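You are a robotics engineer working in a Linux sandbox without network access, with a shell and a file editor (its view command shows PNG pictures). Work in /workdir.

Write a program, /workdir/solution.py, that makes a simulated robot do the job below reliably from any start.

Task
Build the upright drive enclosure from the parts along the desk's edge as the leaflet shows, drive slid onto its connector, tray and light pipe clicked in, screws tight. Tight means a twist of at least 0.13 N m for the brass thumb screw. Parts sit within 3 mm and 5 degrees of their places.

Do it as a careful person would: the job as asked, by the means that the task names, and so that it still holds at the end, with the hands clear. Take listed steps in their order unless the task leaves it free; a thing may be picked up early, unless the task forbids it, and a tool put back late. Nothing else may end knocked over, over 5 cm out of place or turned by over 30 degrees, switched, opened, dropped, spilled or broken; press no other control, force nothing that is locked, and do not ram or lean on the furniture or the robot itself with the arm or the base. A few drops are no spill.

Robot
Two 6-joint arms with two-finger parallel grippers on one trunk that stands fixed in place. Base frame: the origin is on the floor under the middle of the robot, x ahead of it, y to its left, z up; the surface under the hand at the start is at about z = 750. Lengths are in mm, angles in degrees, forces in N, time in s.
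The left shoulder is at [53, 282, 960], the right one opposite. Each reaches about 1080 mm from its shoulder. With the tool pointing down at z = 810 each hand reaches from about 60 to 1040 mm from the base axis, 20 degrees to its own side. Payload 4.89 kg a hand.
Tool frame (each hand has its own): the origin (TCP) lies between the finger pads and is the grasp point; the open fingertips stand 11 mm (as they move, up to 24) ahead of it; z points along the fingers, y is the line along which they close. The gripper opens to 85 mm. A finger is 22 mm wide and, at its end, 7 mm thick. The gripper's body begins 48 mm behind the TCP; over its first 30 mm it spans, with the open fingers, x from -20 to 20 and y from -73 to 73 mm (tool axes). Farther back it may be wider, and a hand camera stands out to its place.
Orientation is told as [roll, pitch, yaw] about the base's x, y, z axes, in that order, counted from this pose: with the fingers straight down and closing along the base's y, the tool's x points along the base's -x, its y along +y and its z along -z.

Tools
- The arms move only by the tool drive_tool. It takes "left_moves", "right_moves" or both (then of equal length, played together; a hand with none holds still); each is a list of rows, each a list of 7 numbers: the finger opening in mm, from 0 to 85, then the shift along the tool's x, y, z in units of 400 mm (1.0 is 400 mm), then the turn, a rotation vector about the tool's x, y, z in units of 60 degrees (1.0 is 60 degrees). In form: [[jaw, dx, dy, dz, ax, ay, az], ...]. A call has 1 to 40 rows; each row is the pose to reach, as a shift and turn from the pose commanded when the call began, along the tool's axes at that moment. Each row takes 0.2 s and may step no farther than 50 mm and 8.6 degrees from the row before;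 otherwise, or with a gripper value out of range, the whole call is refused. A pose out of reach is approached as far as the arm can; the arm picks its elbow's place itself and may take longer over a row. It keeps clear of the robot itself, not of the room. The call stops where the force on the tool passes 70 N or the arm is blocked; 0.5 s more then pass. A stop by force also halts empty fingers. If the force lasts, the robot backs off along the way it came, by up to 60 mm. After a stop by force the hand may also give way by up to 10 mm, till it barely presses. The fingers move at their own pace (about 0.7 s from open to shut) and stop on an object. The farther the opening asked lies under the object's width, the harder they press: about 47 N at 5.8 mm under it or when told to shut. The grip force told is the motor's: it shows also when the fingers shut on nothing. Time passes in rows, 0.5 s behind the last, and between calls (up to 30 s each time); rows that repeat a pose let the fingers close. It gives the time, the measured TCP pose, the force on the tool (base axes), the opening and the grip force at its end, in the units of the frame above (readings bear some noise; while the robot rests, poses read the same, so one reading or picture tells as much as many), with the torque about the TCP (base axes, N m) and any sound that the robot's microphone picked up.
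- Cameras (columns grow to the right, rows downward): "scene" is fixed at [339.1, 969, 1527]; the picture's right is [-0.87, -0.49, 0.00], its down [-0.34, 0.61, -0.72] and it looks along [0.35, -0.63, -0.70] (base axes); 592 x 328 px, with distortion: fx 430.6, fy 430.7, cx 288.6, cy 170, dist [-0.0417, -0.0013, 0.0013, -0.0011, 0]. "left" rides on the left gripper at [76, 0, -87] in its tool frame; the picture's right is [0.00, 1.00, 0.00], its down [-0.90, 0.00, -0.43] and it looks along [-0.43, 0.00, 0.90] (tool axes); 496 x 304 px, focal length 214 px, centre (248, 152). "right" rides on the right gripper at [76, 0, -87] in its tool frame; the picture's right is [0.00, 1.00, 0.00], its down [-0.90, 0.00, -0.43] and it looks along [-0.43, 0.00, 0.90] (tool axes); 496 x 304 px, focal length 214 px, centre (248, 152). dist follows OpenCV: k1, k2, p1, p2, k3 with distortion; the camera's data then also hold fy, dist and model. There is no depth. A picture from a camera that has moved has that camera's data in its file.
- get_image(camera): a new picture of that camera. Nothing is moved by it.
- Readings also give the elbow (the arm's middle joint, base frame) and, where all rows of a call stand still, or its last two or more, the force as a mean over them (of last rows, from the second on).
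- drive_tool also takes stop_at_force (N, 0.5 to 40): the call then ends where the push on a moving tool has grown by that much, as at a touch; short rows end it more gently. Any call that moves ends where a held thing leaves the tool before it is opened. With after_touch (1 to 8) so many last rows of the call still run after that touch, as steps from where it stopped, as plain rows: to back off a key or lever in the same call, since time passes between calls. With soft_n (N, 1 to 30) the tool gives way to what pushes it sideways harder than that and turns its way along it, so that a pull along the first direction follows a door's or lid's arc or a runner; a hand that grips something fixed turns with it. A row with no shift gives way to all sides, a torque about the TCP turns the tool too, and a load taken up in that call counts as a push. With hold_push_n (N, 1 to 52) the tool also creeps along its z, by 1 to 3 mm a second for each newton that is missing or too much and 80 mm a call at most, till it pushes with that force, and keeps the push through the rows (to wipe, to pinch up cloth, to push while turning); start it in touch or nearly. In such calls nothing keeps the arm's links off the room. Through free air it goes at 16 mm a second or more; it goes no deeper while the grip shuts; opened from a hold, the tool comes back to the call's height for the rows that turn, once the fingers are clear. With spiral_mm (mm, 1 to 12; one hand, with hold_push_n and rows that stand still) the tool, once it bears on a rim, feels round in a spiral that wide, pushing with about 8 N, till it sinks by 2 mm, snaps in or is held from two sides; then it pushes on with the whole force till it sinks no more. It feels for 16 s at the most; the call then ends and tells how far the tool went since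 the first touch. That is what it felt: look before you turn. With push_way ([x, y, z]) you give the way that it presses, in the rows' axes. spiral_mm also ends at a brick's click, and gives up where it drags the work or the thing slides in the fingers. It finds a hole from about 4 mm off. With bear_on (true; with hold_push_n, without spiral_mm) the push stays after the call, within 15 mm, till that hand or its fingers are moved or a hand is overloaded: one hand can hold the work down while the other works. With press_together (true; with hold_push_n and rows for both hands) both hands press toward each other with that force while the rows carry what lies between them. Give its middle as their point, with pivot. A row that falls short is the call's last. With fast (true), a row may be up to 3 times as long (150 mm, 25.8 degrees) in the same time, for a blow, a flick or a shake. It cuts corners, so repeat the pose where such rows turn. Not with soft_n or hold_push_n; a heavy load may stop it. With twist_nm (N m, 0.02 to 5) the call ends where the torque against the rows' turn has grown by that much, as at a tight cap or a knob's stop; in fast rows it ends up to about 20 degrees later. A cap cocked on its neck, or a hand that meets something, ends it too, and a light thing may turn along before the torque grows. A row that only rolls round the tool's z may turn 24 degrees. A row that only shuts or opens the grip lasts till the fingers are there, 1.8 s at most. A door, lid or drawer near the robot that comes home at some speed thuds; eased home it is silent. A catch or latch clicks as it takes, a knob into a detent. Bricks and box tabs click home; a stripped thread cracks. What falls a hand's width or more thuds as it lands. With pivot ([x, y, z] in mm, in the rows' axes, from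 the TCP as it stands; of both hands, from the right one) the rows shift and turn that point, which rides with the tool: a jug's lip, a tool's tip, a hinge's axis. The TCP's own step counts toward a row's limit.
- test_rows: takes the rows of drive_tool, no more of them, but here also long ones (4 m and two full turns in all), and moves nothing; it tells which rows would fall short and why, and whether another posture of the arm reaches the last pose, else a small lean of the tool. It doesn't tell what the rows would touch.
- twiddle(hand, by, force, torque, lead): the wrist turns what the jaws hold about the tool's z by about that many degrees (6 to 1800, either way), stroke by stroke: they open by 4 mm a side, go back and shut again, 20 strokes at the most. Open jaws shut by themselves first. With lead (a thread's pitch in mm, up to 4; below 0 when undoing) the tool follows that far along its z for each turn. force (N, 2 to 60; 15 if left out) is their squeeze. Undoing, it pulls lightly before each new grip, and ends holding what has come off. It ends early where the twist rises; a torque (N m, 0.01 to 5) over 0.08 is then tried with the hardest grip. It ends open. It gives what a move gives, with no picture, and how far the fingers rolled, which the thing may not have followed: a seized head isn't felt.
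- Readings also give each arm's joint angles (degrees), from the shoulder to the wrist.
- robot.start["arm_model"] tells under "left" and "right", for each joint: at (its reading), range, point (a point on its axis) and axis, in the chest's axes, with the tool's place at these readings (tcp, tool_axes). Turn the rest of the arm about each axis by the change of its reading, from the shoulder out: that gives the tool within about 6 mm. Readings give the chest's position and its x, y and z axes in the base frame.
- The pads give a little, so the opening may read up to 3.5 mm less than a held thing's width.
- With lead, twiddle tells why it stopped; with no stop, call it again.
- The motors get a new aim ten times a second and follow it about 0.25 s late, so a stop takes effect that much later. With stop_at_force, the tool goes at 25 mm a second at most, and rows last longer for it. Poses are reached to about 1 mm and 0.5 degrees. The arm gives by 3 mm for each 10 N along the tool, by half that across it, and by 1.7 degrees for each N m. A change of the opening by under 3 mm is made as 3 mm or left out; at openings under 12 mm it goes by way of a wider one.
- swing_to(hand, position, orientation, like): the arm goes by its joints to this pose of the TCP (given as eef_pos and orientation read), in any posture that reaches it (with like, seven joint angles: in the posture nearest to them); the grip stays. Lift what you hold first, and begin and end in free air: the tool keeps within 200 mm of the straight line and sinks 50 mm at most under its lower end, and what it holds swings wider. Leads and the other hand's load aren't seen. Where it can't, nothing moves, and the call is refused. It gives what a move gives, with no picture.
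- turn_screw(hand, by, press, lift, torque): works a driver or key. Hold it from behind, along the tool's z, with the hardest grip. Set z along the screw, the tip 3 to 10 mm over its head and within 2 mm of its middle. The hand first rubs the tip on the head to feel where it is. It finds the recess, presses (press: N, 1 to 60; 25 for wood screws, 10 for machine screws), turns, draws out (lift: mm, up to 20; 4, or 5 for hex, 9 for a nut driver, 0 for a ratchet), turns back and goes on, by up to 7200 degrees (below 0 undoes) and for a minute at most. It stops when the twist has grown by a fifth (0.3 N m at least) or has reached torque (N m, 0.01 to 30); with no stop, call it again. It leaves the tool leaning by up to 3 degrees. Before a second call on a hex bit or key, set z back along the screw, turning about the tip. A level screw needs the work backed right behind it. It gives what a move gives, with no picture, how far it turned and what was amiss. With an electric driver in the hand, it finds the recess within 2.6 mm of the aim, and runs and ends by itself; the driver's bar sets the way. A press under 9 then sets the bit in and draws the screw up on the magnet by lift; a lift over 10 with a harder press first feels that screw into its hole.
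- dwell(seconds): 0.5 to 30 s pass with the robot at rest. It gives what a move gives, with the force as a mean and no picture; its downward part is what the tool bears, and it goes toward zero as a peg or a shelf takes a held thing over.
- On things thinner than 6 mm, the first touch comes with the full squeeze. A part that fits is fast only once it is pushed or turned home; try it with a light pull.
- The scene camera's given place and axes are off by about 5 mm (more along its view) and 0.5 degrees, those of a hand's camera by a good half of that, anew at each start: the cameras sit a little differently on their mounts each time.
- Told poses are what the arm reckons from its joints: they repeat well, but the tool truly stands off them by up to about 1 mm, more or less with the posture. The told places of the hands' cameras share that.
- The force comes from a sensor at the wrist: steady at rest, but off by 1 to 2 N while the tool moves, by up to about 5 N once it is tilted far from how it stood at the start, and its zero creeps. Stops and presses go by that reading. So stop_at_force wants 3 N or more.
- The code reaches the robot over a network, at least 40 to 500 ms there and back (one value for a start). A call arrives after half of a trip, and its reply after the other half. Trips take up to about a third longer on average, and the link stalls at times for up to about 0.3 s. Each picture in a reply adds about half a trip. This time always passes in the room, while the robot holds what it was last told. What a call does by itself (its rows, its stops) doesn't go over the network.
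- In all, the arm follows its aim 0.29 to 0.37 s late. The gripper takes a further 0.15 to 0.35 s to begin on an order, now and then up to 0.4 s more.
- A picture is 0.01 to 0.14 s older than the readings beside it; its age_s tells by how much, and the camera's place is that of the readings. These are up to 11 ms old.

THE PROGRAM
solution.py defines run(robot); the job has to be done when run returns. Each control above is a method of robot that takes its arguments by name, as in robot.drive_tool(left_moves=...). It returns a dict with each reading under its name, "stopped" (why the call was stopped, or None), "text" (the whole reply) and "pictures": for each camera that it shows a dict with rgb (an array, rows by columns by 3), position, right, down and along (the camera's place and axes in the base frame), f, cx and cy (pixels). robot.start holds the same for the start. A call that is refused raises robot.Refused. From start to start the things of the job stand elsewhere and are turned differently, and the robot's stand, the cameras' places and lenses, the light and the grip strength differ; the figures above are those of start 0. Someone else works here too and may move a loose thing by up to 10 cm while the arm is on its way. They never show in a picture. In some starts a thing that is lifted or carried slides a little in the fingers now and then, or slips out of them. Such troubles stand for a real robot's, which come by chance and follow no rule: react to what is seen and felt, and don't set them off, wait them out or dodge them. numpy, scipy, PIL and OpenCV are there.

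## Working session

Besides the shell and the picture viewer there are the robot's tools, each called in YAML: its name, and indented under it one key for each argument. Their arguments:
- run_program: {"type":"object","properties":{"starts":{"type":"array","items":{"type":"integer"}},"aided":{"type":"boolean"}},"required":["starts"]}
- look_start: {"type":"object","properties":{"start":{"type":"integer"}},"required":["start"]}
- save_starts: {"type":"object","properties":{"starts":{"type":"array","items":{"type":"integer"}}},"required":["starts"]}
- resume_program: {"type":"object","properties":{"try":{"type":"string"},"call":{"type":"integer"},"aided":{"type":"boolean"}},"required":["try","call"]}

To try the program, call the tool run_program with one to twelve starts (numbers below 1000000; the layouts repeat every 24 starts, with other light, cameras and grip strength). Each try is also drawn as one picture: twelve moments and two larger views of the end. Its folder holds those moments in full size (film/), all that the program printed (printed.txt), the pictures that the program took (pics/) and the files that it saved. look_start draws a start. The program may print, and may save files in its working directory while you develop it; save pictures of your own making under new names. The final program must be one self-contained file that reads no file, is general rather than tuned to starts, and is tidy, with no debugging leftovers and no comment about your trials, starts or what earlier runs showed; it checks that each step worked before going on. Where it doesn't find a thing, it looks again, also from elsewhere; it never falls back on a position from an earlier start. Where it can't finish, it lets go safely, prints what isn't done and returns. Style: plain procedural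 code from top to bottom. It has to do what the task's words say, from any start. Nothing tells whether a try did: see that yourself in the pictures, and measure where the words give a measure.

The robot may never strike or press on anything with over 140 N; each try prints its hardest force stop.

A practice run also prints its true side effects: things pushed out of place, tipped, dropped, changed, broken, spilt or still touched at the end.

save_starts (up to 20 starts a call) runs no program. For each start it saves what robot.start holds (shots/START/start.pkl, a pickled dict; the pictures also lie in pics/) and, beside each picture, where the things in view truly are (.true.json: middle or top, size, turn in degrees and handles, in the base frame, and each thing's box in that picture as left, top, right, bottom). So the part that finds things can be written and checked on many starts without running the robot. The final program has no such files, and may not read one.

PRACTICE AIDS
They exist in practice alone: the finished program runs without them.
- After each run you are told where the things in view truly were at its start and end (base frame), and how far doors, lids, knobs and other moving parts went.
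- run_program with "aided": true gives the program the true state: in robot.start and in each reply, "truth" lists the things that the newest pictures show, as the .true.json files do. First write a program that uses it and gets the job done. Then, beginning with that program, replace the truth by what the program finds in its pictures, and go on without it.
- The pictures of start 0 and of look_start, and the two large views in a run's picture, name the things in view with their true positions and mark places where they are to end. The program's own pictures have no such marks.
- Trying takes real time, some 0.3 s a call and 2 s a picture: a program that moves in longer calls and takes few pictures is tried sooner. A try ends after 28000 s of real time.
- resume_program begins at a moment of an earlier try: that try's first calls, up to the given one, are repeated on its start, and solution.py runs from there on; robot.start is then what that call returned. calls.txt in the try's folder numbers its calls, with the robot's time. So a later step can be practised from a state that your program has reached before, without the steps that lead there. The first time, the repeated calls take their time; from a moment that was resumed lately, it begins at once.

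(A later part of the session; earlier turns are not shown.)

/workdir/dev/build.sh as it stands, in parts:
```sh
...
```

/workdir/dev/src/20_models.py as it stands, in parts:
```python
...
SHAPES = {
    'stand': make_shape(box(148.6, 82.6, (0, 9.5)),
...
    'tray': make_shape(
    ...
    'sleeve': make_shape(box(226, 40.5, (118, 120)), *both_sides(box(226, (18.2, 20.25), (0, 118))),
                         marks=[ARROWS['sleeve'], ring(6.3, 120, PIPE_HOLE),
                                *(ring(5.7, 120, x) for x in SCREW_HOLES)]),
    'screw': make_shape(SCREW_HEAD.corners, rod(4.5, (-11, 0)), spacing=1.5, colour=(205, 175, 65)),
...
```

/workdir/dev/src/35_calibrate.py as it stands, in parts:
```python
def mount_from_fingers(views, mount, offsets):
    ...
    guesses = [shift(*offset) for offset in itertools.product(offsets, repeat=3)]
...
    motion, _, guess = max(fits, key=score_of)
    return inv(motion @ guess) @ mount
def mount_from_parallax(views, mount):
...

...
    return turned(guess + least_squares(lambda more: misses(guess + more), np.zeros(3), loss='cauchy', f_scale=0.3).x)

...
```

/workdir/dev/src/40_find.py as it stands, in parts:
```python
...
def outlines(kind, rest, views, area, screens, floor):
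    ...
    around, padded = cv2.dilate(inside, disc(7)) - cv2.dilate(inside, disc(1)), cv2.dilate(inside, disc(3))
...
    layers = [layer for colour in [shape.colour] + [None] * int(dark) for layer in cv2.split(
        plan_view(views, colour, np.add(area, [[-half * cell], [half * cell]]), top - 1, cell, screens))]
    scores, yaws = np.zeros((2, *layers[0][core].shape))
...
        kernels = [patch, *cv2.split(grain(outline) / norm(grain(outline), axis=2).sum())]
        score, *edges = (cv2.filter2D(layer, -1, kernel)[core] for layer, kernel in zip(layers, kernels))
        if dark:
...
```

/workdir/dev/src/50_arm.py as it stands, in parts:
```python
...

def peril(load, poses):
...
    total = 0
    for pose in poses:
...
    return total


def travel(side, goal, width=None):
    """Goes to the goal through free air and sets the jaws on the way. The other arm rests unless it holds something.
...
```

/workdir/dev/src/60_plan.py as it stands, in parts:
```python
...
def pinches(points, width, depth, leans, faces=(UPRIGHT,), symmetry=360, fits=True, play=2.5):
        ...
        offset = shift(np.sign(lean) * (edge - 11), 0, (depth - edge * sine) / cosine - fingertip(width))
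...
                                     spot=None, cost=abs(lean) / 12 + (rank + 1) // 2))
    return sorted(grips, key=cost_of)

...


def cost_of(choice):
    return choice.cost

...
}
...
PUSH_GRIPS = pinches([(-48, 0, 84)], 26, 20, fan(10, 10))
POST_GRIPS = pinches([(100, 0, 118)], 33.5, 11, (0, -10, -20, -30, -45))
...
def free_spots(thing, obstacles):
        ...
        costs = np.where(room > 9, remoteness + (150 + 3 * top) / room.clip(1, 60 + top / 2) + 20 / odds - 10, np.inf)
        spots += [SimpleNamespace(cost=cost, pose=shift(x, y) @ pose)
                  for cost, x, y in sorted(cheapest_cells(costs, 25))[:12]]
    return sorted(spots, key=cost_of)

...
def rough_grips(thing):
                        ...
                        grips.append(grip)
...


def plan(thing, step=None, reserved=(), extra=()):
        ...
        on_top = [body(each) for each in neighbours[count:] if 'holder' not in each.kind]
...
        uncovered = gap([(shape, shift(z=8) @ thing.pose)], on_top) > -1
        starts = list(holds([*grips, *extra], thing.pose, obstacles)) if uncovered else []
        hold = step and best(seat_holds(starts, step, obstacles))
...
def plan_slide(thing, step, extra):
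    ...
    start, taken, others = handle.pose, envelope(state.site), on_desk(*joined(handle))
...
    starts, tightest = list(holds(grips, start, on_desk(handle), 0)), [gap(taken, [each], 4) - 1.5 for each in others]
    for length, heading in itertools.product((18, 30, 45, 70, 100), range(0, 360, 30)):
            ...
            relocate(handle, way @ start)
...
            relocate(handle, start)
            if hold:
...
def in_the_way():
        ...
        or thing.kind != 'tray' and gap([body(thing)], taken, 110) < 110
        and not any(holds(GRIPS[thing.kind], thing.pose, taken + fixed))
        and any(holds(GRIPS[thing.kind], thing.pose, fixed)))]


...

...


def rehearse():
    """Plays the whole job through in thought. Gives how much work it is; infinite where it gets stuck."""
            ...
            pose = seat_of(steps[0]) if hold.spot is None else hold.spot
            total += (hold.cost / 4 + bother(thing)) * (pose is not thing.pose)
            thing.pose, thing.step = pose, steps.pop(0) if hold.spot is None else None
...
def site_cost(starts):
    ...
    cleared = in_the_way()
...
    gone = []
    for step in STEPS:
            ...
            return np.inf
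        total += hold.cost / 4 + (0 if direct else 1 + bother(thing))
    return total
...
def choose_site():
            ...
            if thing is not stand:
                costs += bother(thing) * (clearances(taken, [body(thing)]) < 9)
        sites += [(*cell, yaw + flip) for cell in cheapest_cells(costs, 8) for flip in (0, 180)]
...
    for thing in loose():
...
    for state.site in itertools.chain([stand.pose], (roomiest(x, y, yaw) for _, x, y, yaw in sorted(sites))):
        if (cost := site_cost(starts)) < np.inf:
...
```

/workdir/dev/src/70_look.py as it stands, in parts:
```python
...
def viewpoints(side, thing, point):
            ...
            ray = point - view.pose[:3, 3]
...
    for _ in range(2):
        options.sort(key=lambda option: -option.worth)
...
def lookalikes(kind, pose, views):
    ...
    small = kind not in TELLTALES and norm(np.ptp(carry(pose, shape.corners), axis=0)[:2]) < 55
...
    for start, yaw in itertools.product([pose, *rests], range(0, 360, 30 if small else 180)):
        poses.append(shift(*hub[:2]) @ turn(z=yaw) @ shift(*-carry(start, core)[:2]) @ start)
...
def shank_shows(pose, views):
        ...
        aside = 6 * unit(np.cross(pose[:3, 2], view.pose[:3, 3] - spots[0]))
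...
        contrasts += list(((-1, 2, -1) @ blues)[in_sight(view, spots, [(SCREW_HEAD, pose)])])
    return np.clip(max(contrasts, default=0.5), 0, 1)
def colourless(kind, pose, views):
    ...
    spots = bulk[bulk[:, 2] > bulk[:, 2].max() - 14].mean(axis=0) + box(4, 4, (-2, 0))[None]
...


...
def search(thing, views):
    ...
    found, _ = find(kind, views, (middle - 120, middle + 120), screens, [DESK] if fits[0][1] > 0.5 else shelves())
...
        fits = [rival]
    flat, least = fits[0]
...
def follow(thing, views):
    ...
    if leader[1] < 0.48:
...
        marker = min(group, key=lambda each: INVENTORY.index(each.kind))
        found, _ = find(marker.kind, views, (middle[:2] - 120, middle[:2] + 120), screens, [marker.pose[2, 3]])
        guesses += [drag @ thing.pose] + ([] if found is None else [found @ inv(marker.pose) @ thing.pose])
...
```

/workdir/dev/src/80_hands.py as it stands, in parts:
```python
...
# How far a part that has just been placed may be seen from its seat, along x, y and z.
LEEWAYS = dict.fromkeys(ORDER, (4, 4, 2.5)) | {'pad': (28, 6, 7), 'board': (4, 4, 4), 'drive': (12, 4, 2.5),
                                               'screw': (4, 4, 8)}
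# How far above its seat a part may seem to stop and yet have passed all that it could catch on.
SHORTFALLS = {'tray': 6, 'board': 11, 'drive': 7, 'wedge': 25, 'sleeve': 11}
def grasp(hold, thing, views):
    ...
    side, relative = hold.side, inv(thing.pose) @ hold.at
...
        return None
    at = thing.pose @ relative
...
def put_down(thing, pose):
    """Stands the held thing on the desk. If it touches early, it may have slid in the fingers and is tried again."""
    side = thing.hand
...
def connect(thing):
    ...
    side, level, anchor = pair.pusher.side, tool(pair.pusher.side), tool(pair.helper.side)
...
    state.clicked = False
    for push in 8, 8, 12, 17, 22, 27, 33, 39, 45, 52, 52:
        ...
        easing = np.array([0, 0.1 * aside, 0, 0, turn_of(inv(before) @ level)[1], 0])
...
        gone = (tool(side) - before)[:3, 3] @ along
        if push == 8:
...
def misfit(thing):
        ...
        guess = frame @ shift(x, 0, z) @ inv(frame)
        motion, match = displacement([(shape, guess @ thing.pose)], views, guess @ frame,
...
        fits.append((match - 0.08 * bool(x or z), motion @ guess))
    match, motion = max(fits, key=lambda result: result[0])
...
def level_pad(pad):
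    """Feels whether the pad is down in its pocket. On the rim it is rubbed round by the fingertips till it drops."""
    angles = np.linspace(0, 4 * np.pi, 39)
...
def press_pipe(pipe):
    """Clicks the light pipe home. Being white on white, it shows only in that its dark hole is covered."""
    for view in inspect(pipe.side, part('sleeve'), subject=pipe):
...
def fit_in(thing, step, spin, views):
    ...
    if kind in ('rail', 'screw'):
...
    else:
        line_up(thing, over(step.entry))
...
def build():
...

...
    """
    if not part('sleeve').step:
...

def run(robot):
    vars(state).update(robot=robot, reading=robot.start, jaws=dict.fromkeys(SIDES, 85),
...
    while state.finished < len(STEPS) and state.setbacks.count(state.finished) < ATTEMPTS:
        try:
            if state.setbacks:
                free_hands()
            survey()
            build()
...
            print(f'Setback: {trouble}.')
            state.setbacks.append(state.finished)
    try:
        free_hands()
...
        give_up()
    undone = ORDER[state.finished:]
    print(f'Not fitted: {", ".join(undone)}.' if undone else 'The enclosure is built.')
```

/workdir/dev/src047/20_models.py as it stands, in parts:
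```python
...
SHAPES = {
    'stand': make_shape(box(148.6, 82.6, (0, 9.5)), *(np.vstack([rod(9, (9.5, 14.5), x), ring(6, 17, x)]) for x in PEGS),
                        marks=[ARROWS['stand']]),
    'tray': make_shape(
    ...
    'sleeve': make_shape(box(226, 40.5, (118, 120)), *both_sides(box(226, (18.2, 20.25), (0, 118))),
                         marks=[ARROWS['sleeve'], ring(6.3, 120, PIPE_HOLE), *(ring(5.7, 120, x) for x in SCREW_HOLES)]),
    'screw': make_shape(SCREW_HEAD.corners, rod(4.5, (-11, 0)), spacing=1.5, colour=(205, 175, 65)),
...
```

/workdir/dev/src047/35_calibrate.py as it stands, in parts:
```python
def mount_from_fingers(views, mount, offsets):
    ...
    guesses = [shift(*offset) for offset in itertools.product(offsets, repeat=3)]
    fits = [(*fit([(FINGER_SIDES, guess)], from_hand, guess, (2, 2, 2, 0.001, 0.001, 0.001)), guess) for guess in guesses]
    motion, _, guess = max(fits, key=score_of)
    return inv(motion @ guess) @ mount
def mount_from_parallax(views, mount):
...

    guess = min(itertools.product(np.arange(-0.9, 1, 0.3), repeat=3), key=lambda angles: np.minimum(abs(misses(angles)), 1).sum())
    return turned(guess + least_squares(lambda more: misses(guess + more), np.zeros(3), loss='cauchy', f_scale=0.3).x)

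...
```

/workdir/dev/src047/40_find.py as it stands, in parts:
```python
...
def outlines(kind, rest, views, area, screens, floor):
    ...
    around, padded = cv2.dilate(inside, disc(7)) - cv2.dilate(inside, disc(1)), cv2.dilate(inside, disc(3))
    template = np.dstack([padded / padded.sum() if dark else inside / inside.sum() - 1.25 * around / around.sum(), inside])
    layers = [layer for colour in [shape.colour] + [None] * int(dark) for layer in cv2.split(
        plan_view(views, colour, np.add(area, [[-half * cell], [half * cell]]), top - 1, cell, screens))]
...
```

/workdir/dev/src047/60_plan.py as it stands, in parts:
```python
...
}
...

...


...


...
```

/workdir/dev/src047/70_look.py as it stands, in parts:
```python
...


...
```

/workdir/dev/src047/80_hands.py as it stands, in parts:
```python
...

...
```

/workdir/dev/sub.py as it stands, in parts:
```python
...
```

```bash
cd /workdir; cat > /tmp/e.py <<'E'
from sub import sub, between
sub('20', """    'stand': make_shape(box(148.6, 82.6, (0, 9.5)), *(np.vstack([rod(9, (9.5, 14.5), x), ring(6, 17, x)]) for x in PEGS),
                        marks=[ARROWS['stand']]),""", """    'stand': make_shape(box(148.6, 82.6, (0, 9.5)),
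                        *(np.vstack([rod(9, (9.5, 14.5), x), ring(6, 17, x)]) for x in PEGS), marks=[ARROWS['stand']]),""",
"""marks=[ARROWS['sleeve'], ring(6.3, 120, PIPE_HOLE), *(ring(5.7, 120, x) for x in SCREW_HOLES)]),""",
"""marks=[ARROWS['sleeve'], ring(6.3, 120, PIPE_HOLE),
                                *(ring(5.7, 120, x) for x in SCREW_HOLES)]),""")
sub('35', """    fits = [(*fit([(FINGER_SIDES, guess)], from_hand, guess, (2, 2, 2, 0.001, 0.001, 0.001)), guess) for guess in guesses]
""", """    spread = 2, 2, 2, 0.001, 0.001, 0.001
    fits = [(*fit([(FINGER_SIDES, guess)], from_hand, guess, spread), guess) for guess in guesses]
""", """    guess = min(itertools.product(np.arange(-0.9, 1, 0.3), repeat=3), key=lambda angles: np.minimum(abs(misses(angles)), 1).sum())
""", """    guesses = itertools.product(np.arange(-0.9, 1, 0.3), repeat=3)
    guess = min(guesses, key=lambda angles: np.minimum(abs(misses(angles)), 1).sum())
""")
sub('40', """    template = np.dstack([padded / padded.sum() if dark else inside / inside.sum() - 1.25 * around / around.sum(), inside])
""", """    weights = padded / padded.sum() if dark else inside / inside.sum() - 1.25 * around / around.sum()
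    template, core = np.dstack([weights, inside]), np.s_[half:-half, half:-half]
""", "*layers[0][half:-half, half:-half].shape", "*layers[0][core].shape",
"""    period = next(90 * turns for turns in (1, 2, 4) if abs(np.rot90(inside, turns) - inside).sum() < 0.02 * inside.sum())
    for yaw in np.arange(0, period, min(15, 150 / half)):
        patch, outline = cv2.split(cv2.warpAffine(template, cv2.getRotationMatrix2D((half, half), yaw, 1), inside.shape))
""", """    quarters = next(turns for turns in (1, 2, 4) if abs(np.rot90(inside, turns) - inside).sum() < 0.02 * inside.sum())
    for yaw in np.arange(0, 90 * quarters, min(15, 150 / half)):
        rotation = cv2.getRotationMatrix2D((half, half), yaw, 1)
        patch, outline = cv2.split(cv2.warpAffine(template, rotation, inside.shape))
""", "kernel)[half:-half, half:-half] for", "kernel)[core] for")
between('50', 'def peril', 'def travel', '''def peril(load, poses):
    """How much is at stake along a way: more where it is long, high, or near to the desk's edge or its clutter."""
    total = 0
    for pose in poses:
        place = pose @ load.in_hand
        margin = min(place[0, 3] - state.front, state.front + 360 - place[0, 3])
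        total += max(0, lowest([(SHAPES[load.kind], place)]) - DESK) ** 1.5 / np.clip(margin + 20, 5, 120)
    return total


''')
sub('60', """        grips.append(SimpleNamespace(side=side, pose=shift(*point) @ face @ turn(y=-lean) @ DOWN @ offset @ turn(z=flip),
                                     width=width, play=play, symmetry=symmetry, fits=fits, spot=None,
""", """        pose = shift(*point) @ face @ turn(y=-lean) @ DOWN @ offset @ turn(z=flip)
        grips.append(SimpleNamespace(side=side, pose=pose, width=width, play=play, symmetry=symmetry, fits=fits, spot=None,
""".replace(" fits=fits, spot=None,\n", " fits=fits,\n"), "                                     cost=abs(lean) / 12", "                                     spot=None, cost=abs(lean) / 12",
"""GRIPS = {kind: [grip for grip in grips if gap(hand_bodies(grip.pose, grip.width + SLACK), [(SHAPES[kind], UPRIGHT)]) > 0.9]
         for kind, grips in GRIPS.items()}
""", """GRIPS = {kind: fitting_round(kind, grips) for kind, grips in GRIPS.items()}
""", """def cost_of(choice):
""", '''def fitting_round(kind, grips):
    """Those of the grips in which the open hand does not touch the part."""
    alone = [(SHAPES[kind], UPRIGHT)]
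    return [grip for grip in grips if gap(hand_bodies(grip.pose, grip.width + SLACK), alone) > 0.9]


def cost_of(choice):
''', """    return [grip for grip in grips if gap(hand_bodies(thing.pose @ grip.pose, grip.width + SLACK), [body(thing)]) > 0.9]
""", """    return fitting_round(thing.kind, grips)
""", """        spots += [SimpleNamespace(cost=cost, pose=shift(x, y) @ pose) for cost, x, y in sorted(cheapest_cells(costs, 25))[:12]]
""", """        spots += [SimpleNamespace(cost=cost, pose=shift(x, y) @ pose)
                  for cost, x, y in sorted(cheapest_cells(costs, 25))[:12]]
""", """    grips = POST_GRIPS if handle.kind == 'tray' and part('drive').step else [grip for grip in GRIPS[handle.kind] if grip.fits]
""", """    by_post = handle.kind == 'tray' and part('drive').step
    grips = POST_GRIPS if by_post else [grip for grip in GRIPS[handle.kind] if grip.fits]
""", """            hold = workable() and plan(thing, step, extra=extra) and best(holds(starts, handle.pose, on_desk(handle), 0))
""", """            helps = workable() and plan(thing, step, extra=extra)
            hold = helps and best(holds(starts, handle.pose, on_desk(handle), 0))
""", """        and not any(holds(GRIPS[thing.kind], thing.pose, taken + fixed)) and any(holds(GRIPS[thing.kind], thing.pose, fixed)))]
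""", """        and not any(holds(GRIPS[thing.kind], thing.pose, taken + fixed))
        and any(holds(GRIPS[thing.kind], thing.pose, fixed)))]
""", """    total = sum(3 + SHAPES[thing.kind].radius / 25 for thing in cleared) + max(0, state.front + 100 - state.site[0, 3]) / 12
""", """    total = sum(map(bother, cleared)) + max(0, state.front + 100 - state.site[0, 3]) / 12
""", "(0 if direct else 4 + SHAPES[thing.kind].radius / 25)", "(0 if direct else 1 + bother(thing))",
"(hold.cost / 4 + 3 + SHAPES[thing.kind].radius / 25)", "(hold.cost / 4 + bother(thing))",
"costs += (3 + SHAPES[thing.kind].radius / 25) * (", "costs += bother(thing) * (",
"def rehearse():", '''def bother(thing):
    """How much work it is to move the thing once."""
    return 3 + SHAPES[thing.kind].radius / 25


def rehearse():''',
"""    starts = {id(thing): sorted(holds(GRIPS[thing.kind], thing.pose, on_desk(thing, *loose(*ORDER[:ORDER.index(thing.kind) + 1]))),
                                key=cost_of) for thing in loose()}
    options = []
""", """    starts, options = {}, []
    for thing in loose():
        obstacles = on_desk(*loose(*ORDER[:ORDER.index(thing.kind) + 1]))
        starts[id(thing)] = sorted(holds(GRIPS[thing.kind], thing.pose, obstacles), key=cost_of)
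""", """        uncovered = gap([(shape, shift(z=8) @ thing.pose)], on_top) > -1
""", """        on_top += [body(part('tray'))] * bool(placed(STEPS[1]) and lowest([body(thing)]) < DESK + 4)
        uncovered = gap([(shape, shift(z=8) @ thing.pose)], on_top) > -1
""")
sub('70', """            options.append(SimpleNamespace(at=at, way=unit(ray), worth=in_sight(view, spots, screens).mean() ** 2 / norm(ray)))
""", """            worth = in_sight(view, spots, screens).mean() ** 2 / norm(ray)
            options.append(SimpleNamespace(at=at, way=unit(ray), worth=worth))
""", """    rests = [resting(kind, rest, floor=DESK - sunk * (abs(sunk) > 8)) for rest, _ in RESTS[kind]] if kind in ('screw', 'pad') else []
""", """    floor = DESK - sunk * (abs(sunk) > 8)
    rests = [resting(kind, rest, floor=floor) for rest, _ in RESTS[kind]] if kind in ('screw', 'pad') else []
""", """        blues = np.log(colours_at(view.rgb, project(view, spots + np.array([[-aside], [0 * aside], [aside]]))[0])[..., 2] + 15.0)
""", """        pixels, _ = project(view, spots + np.array([[-aside], [0 * aside], [aside]]))
        blues = np.log(colours_at(view.rgb, pixels)[..., 2] + 15.0)
""", """    return all(likeness(colours_at(view.rgb, project(view, spots)[0]), SHAPES[kind].colour).mean() < 0.15 for view in views)
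""", """    samples = (colours_at(view.rgb, project(view, spots)[0]) for view in views)
    return all(likeness(sample, SHAPES[kind].colour).mean() < 0.15 for sample in samples)
""", """    if found is not None and (rival := refit(thing, found, views))[1] > fits[0][1] + (0.06 if fits[0][1] > 0.33 else -0.1):
""", """    to_beat = fits[0][1] + (0.06 if fits[0][1] > 0.33 else -0.1)
    if found is not None and (rival := refit(thing, found, views))[1] > to_beat:
""", """        drag, _ = hunt([body(each) for each in group], views, shift(*middle), (12, 12, 0.3, 0.1, 0.1, 6), on_desk(*group))
""", """        screens = on_desk(*group)
        drag, _ = hunt([body(each) for each in group], views, shift(*middle), (12, 12, 0.3, 0.1, 0.1, 6), screens)
""", "middle[:2] + 120), on_desk(*group), [marker", "middle[:2] + 120), screens, [marker")
sub('80', """LEEWAYS = dict.fromkeys(ORDER, (4, 4, 2.5)) | {'pad': (28, 6, 7), 'board': (4, 4, 4), 'drive': (12, 4, 2.5), 'screw': (4, 4, 8)}
""", """LEEWAYS = dict.fromkeys(ORDER, (4, 4, 2.5)) | {'pad': (28, 6, 7), 'board': (4, 4, 4), 'drive': (12, 4, 2.5),
                                               'screw': (4, 4, 8)}
""", """    if not travel(side, hold.at @ shift(z=-APPROACH), hold.width + SLACK) or not confirm(thing, views, look(side), 0.25):
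""", """    arrived = travel(side, hold.at @ shift(z=-APPROACH), hold.width + SLACK)
    if not arrived or not confirm(thing, views, look(side), 0.25):
""", "If it touches early, it may have slid in the fingers, and is tried once more.", "If it touches early, it may have slid in the fingers and is tried again.",
"""    along, sloping = tray.pose[:3, 0], (tray.pose @ turn(y=(15, 9, 20)[state.setbacks.count(state.finished) % 3]))[:3, 0]
""", """    slope = (15, 9, 20)[state.setbacks.count(state.finished) % 3]
    along, sloping = tray.pose[:3, 0], (tray.pose @ turn(y=slope))[:3, 0]
""", """        press(side, push, sloping if push > 8 else along, [before @ nudge(easing * min(1, row / 4)) for row in range(1, 11)])
""", """        poses = [before @ nudge(easing * min(1, row / 4)) for row in range(1, 11)]
        press(side, push, sloping if push > 8 else along, poses)
""", """        motion, match = displacement([(shape, guess @ thing.pose)], views, guess @ frame, (1.5, 0.4, 1.5, tilt, tilt, 1),
                                     on_desk(thing))
""", """        motion, match = displacement([(shape, guess @ thing.pose)], views, guess @ frame,
                                     (1.5, 0.4, 1.5, tilt, tilt, 1), on_desk(thing))
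""", "From the rim it is rubbed round under the fingertips till it drops.", "On the rim it is rubbed round by the fingertips till it drops.",
"It is white on white: what shows that it is there is that its dark hole is covered.", "Being white on white, it shows only in that its dark hole is covered.",
"""        sink_pins(thing, over(step.entry), -8 * np.sign(step.seat[0, 3]) * seat_of(step)[:3, 0], 4 if kind == 'rail' else 5.5)
""", """        inward = -np.sign(step.seat[0, 3]) * seat_of(step)[:3, 0]
        sink_pins(thing, over(step.entry), 8 * inward, 4 if kind == 'rail' else 5.5)
""", """    Until the tray is on, the site is still open to choice. Until the sleeve is on, a mishap may have upset wedge and rail.
""", """    Until the tray is on, the site is still open to choice. Until the sleeve is on, a mishap may have upset the wedge
    and the rail, so they are checked again.
""")
between('80', 'def run(robot)', None, '''def run(robot):
    vars(state).update(robot=robot, reading=robot.start, jaws=dict.fromkeys(SIDES, 85),
                       mounts=dict.fromkeys(SIDES, CAMERA), things=[], homes={}, shunned=[], setbacks=[],
                       mirages={kind: [] for kind in SHAPES}, front=None, clicked=False, finished=0)
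    # A picture of which the numerical routines can make nothing is a setback like any other.
    troubles = Setback, robot.Refused, ValueError, cv2.error
    while state.finished < len(STEPS) and state.setbacks.count(state.finished) < ATTEMPTS:
        try:
            if state.setbacks:
                free_hands()
            survey()
            build()
        except troubles as trouble:
            print(f'Setback: {trouble}.')
            state.setbacks.append(state.finished)
    try:
        free_hands()
    except troubles:
        give_up()
    undone = ORDER[state.finished:]
    print(f'Not fitted: {", ".join(undone)}.' if undone else 'The enclosure is built.')
''')
E
dev/py /tmp/e.py && dev/build.sh && python3 dev/lint.py; awk 'length>120{print FILENAME":"FNR": "$0}' dev/src/*.py; cat dev/t_find.py | head -30 | cut -c1-200
```

```text
attrs never read set() {None}
long Counter() 2096
from dv import *
ORDER=['sleeve','leaflet','tray','board','rail','wedge','parts holder','stand','drive','drive holder','rail holder','screw','screw','pad','pad','pad','pipe']
def err(k,P,s):
    best=None
    if k=='leaflet':
        t=[t for t in TRUTH[s] if t['name']=='enclosure leaflet'][0]; T=[shift(*t['centre'][:2],750)@turn(z=t['yaw'])]
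    else: T=[Q for n,Q in poses(s) if n==k]
    Q=min(T,key=lambda Q:norm((Q-P)[:3,3])); m=SHAPES[k].middle if k!='leaflet' else np.array([210,-96,0]); d=norm(carry(P,m)-carry(Q,m))
    n={'pad':4,'screw':360,'pipe':360,'wedge':2,'rail':2}.get(k,2 if 'holder' in k else 1)
    a=min(norm(turn_of(inv(Q)@P@turn(z=360*i/n))) for i in range(n)); return d,a
if __name__=='__main__':
  for s in map(int,sys.argv[1:]):
    V=survey_views(s); B=[]; out=[]; t0=time.time(); A=(desk_front(V),-680),(1010,480); out.append('%d,%d'%A[0])
    for k in ORDER:
        if k=='drive holder' and P is not None: P,sc=P@shift(z=-4),0
        else: P,sc=find(k,V,A if k!='leaflet' else (A[0],(1030,900)),B)
        if P is None: out.append(f'{k} NONE'); continue
        B.append((SHAPES[k],P)); d,a=err(k,P,s); out.append(f'{k[:3]}{k[-1]} {sc:.2f}'+(f' !!{d:.0f}mm {a:.0f}deg' if d>3 or a>5 else ''))
    print(s,round(time.time()-t0),'|'.join(out),flush=True)
```

```bash
cd /workdir; (timeout 500 dev/py dev/t_sim.py 0 7 > /tmp/sim1.txt 2>&1 &); sleep 3; timeout 250 dev/py dev/t_find.py 3 10 2>&1 | cut -c1-260; timeout 250 dev/py dev/t_track.py 0/12 '\w+' 047 2>&1 | cut -c1-170; sleep 100; cat /tmp/sim1.txt | cut -c1-260
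```

```text
3 43 672,-680|slee 0.35|leat 0.23|tray 0.27|boad 0.29|rail 0.50 !!4mm 179deg|wede 0.29|parr 0.46|stad 0.37|drie 0.25|drir 0.00|rair 0.51|scrw 0.48|scrw 0.43|padd 0.51|padd 0.48|padd 0.44|pipe 0.40
10 48 624,-680|slee 0.30|leat 0.18|tray 0.30|boad 0.29|rail 0.37|wede 0.32|parr 0.40|stad 0.38|drie 0.31|drir 0.00|rair 0.41|scrw 0.41|scrw 0.33|padd 0.55|padd 0.50|padd 0.50|pipe 0.19
047_start107 573 screw 0.26 (710.2 -30.7 767.0) x [-0. -0. -1.] z [-0.6 -0.8  0. ] err [-3.9  1.1 -7. ] 148.0 90 
20 71.9942831993103
   The enclosure is built.
0 calls 479 pics 137 177s (730,-2,-80) pad:r24->(856,-272,60) rail:r25->(772,-472,120) tray:r44->(824,-592,180) sleeve:l41->(912,0,-90) screw:r35->(868,-204,0) pipe:l38->(892,-2,-90 lying)
```

```bash
cd /workdir; dev/lg 047_start107 540 600 'track|MOVE|confirm|!!' | cut -c1-210; cat /tmp/sim1.txt | tail -1 | cut -c1-200; grep -h ' track ' runs/047_*/log.txt | awk '$4<0.42{print $3,$4}' | sort | tr '\n' ';'
```

```text
543 track sleeve 0.79 moved [ 0.5 0.8 1.6 -0.3 0. -0.4] (903.2 -3.5 751.6 yaw 89.6 up [-0. -0.3]) TRUE-mid [-0.9 -0.5 -1.6] yaw 90 tilt 0
547 confirm sleeve True [-0. 0.1 -0.3 0.1 -0. 0. ] 0.83 [ 0. 0. -0.4 0.1 -0.1 0. ] 0.83 [-0. 0. -0. 0. -0. 0.] 0.79
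554 confirm tray True [ 0.1 0. 5.9 -0. -1.4 -0. ] 0.55 [ 0. 0. 2.4 -0. 2.6 -0.1] 0.55 [-0. 0. 0. 0. 0.1 -0. ] 0.52
566 track tray 0.63 moved [-0.1 0.5 0.6 0.3 -0. 0. ] (718.9 97.1 761.5 yaw -90.7 up [0. 0.1]) TRUE-mid [ 0.2 -0.1 -1.5] yaw -91 tilt 0
566 MOVE screw : screw (760.0 -26.0 760.8 yaw 0.8 up [-0. -0.]) right z [ 0.5 0. -0.9] at [-6.7 0. 26.6] -> (896.0 100.0 761.0 yaw 0.0 up [0. 0.])
573 track screw 0.28 moved [-49.6 -4. 5.8 93.9 49.3 -93.9] (710.5 -30.8 766.7 yaw -128.6 up [-90. -0.]) TRUE-mid [-4.2 1.2 -6.7] yaw 148 tilt 90
577 track screw 0.57 moved [ 6.9 -3.7 2.6 0.5 -0. 0. ] (706.0 -30.9 759.8 yaw -124.8 up [-90. -0.]) TRUE-mid [0.3 1.3 0.2] yaw 148 tilt 90
577 MOVE screw : screw (706.0 -30.9 759.8 yaw -124.8 up [-90. -0.]) left z [ 0.9 -0.2 -0.5] at [-23. 1.8 10.3] -> (892.2 199.6 758.2 yaw 120.0 up [-55. 0.])
584 track screw 0.50 moved [-0.6 0.5 -1.5 -1.9 -0. 0. ] (707.3 -29.9 760.4 yaw -122.5 up [-90. 0.]) TRUE-mid [-1. 0.3 -0.4] yaw 148 tilt 90
588 confirm screw True [-0.2 -0.1 -0.2 0. -0. -0. ] 0.44 [-0.5 -0.2 -0.1 -0. 0. 1. ] 0.43 [-0.1 -0.1 -0.2 0. -0. -0.2] 0.44
0 calls 479 pics 137 177s (730,-2,-80) pad:r24->(856,-272,60) rail:r25->(772,-472,120) tray:r44->(824,-592,180) sleeve:l41->(912,0,-90) screw:r35->(868,-204,0) pipe:l38->(892,-2,-90 lying)
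screw 0.28;
```

```bash
cd /workdir; pkill -f t_sim; rm -rf dev/src048; cp -r dev/src dev/src048; dev/build.sh; grep -n "pickle\|open(\|import os\|truth" solution.py; wc solution.py; nohup nice -n 10 dev/py dev/t_fuzz.py 61 400 > /tmp/fuzz2.txt 2>&1 &
sleep 2
```

```text
  2095  13144 103169 solution.py
```

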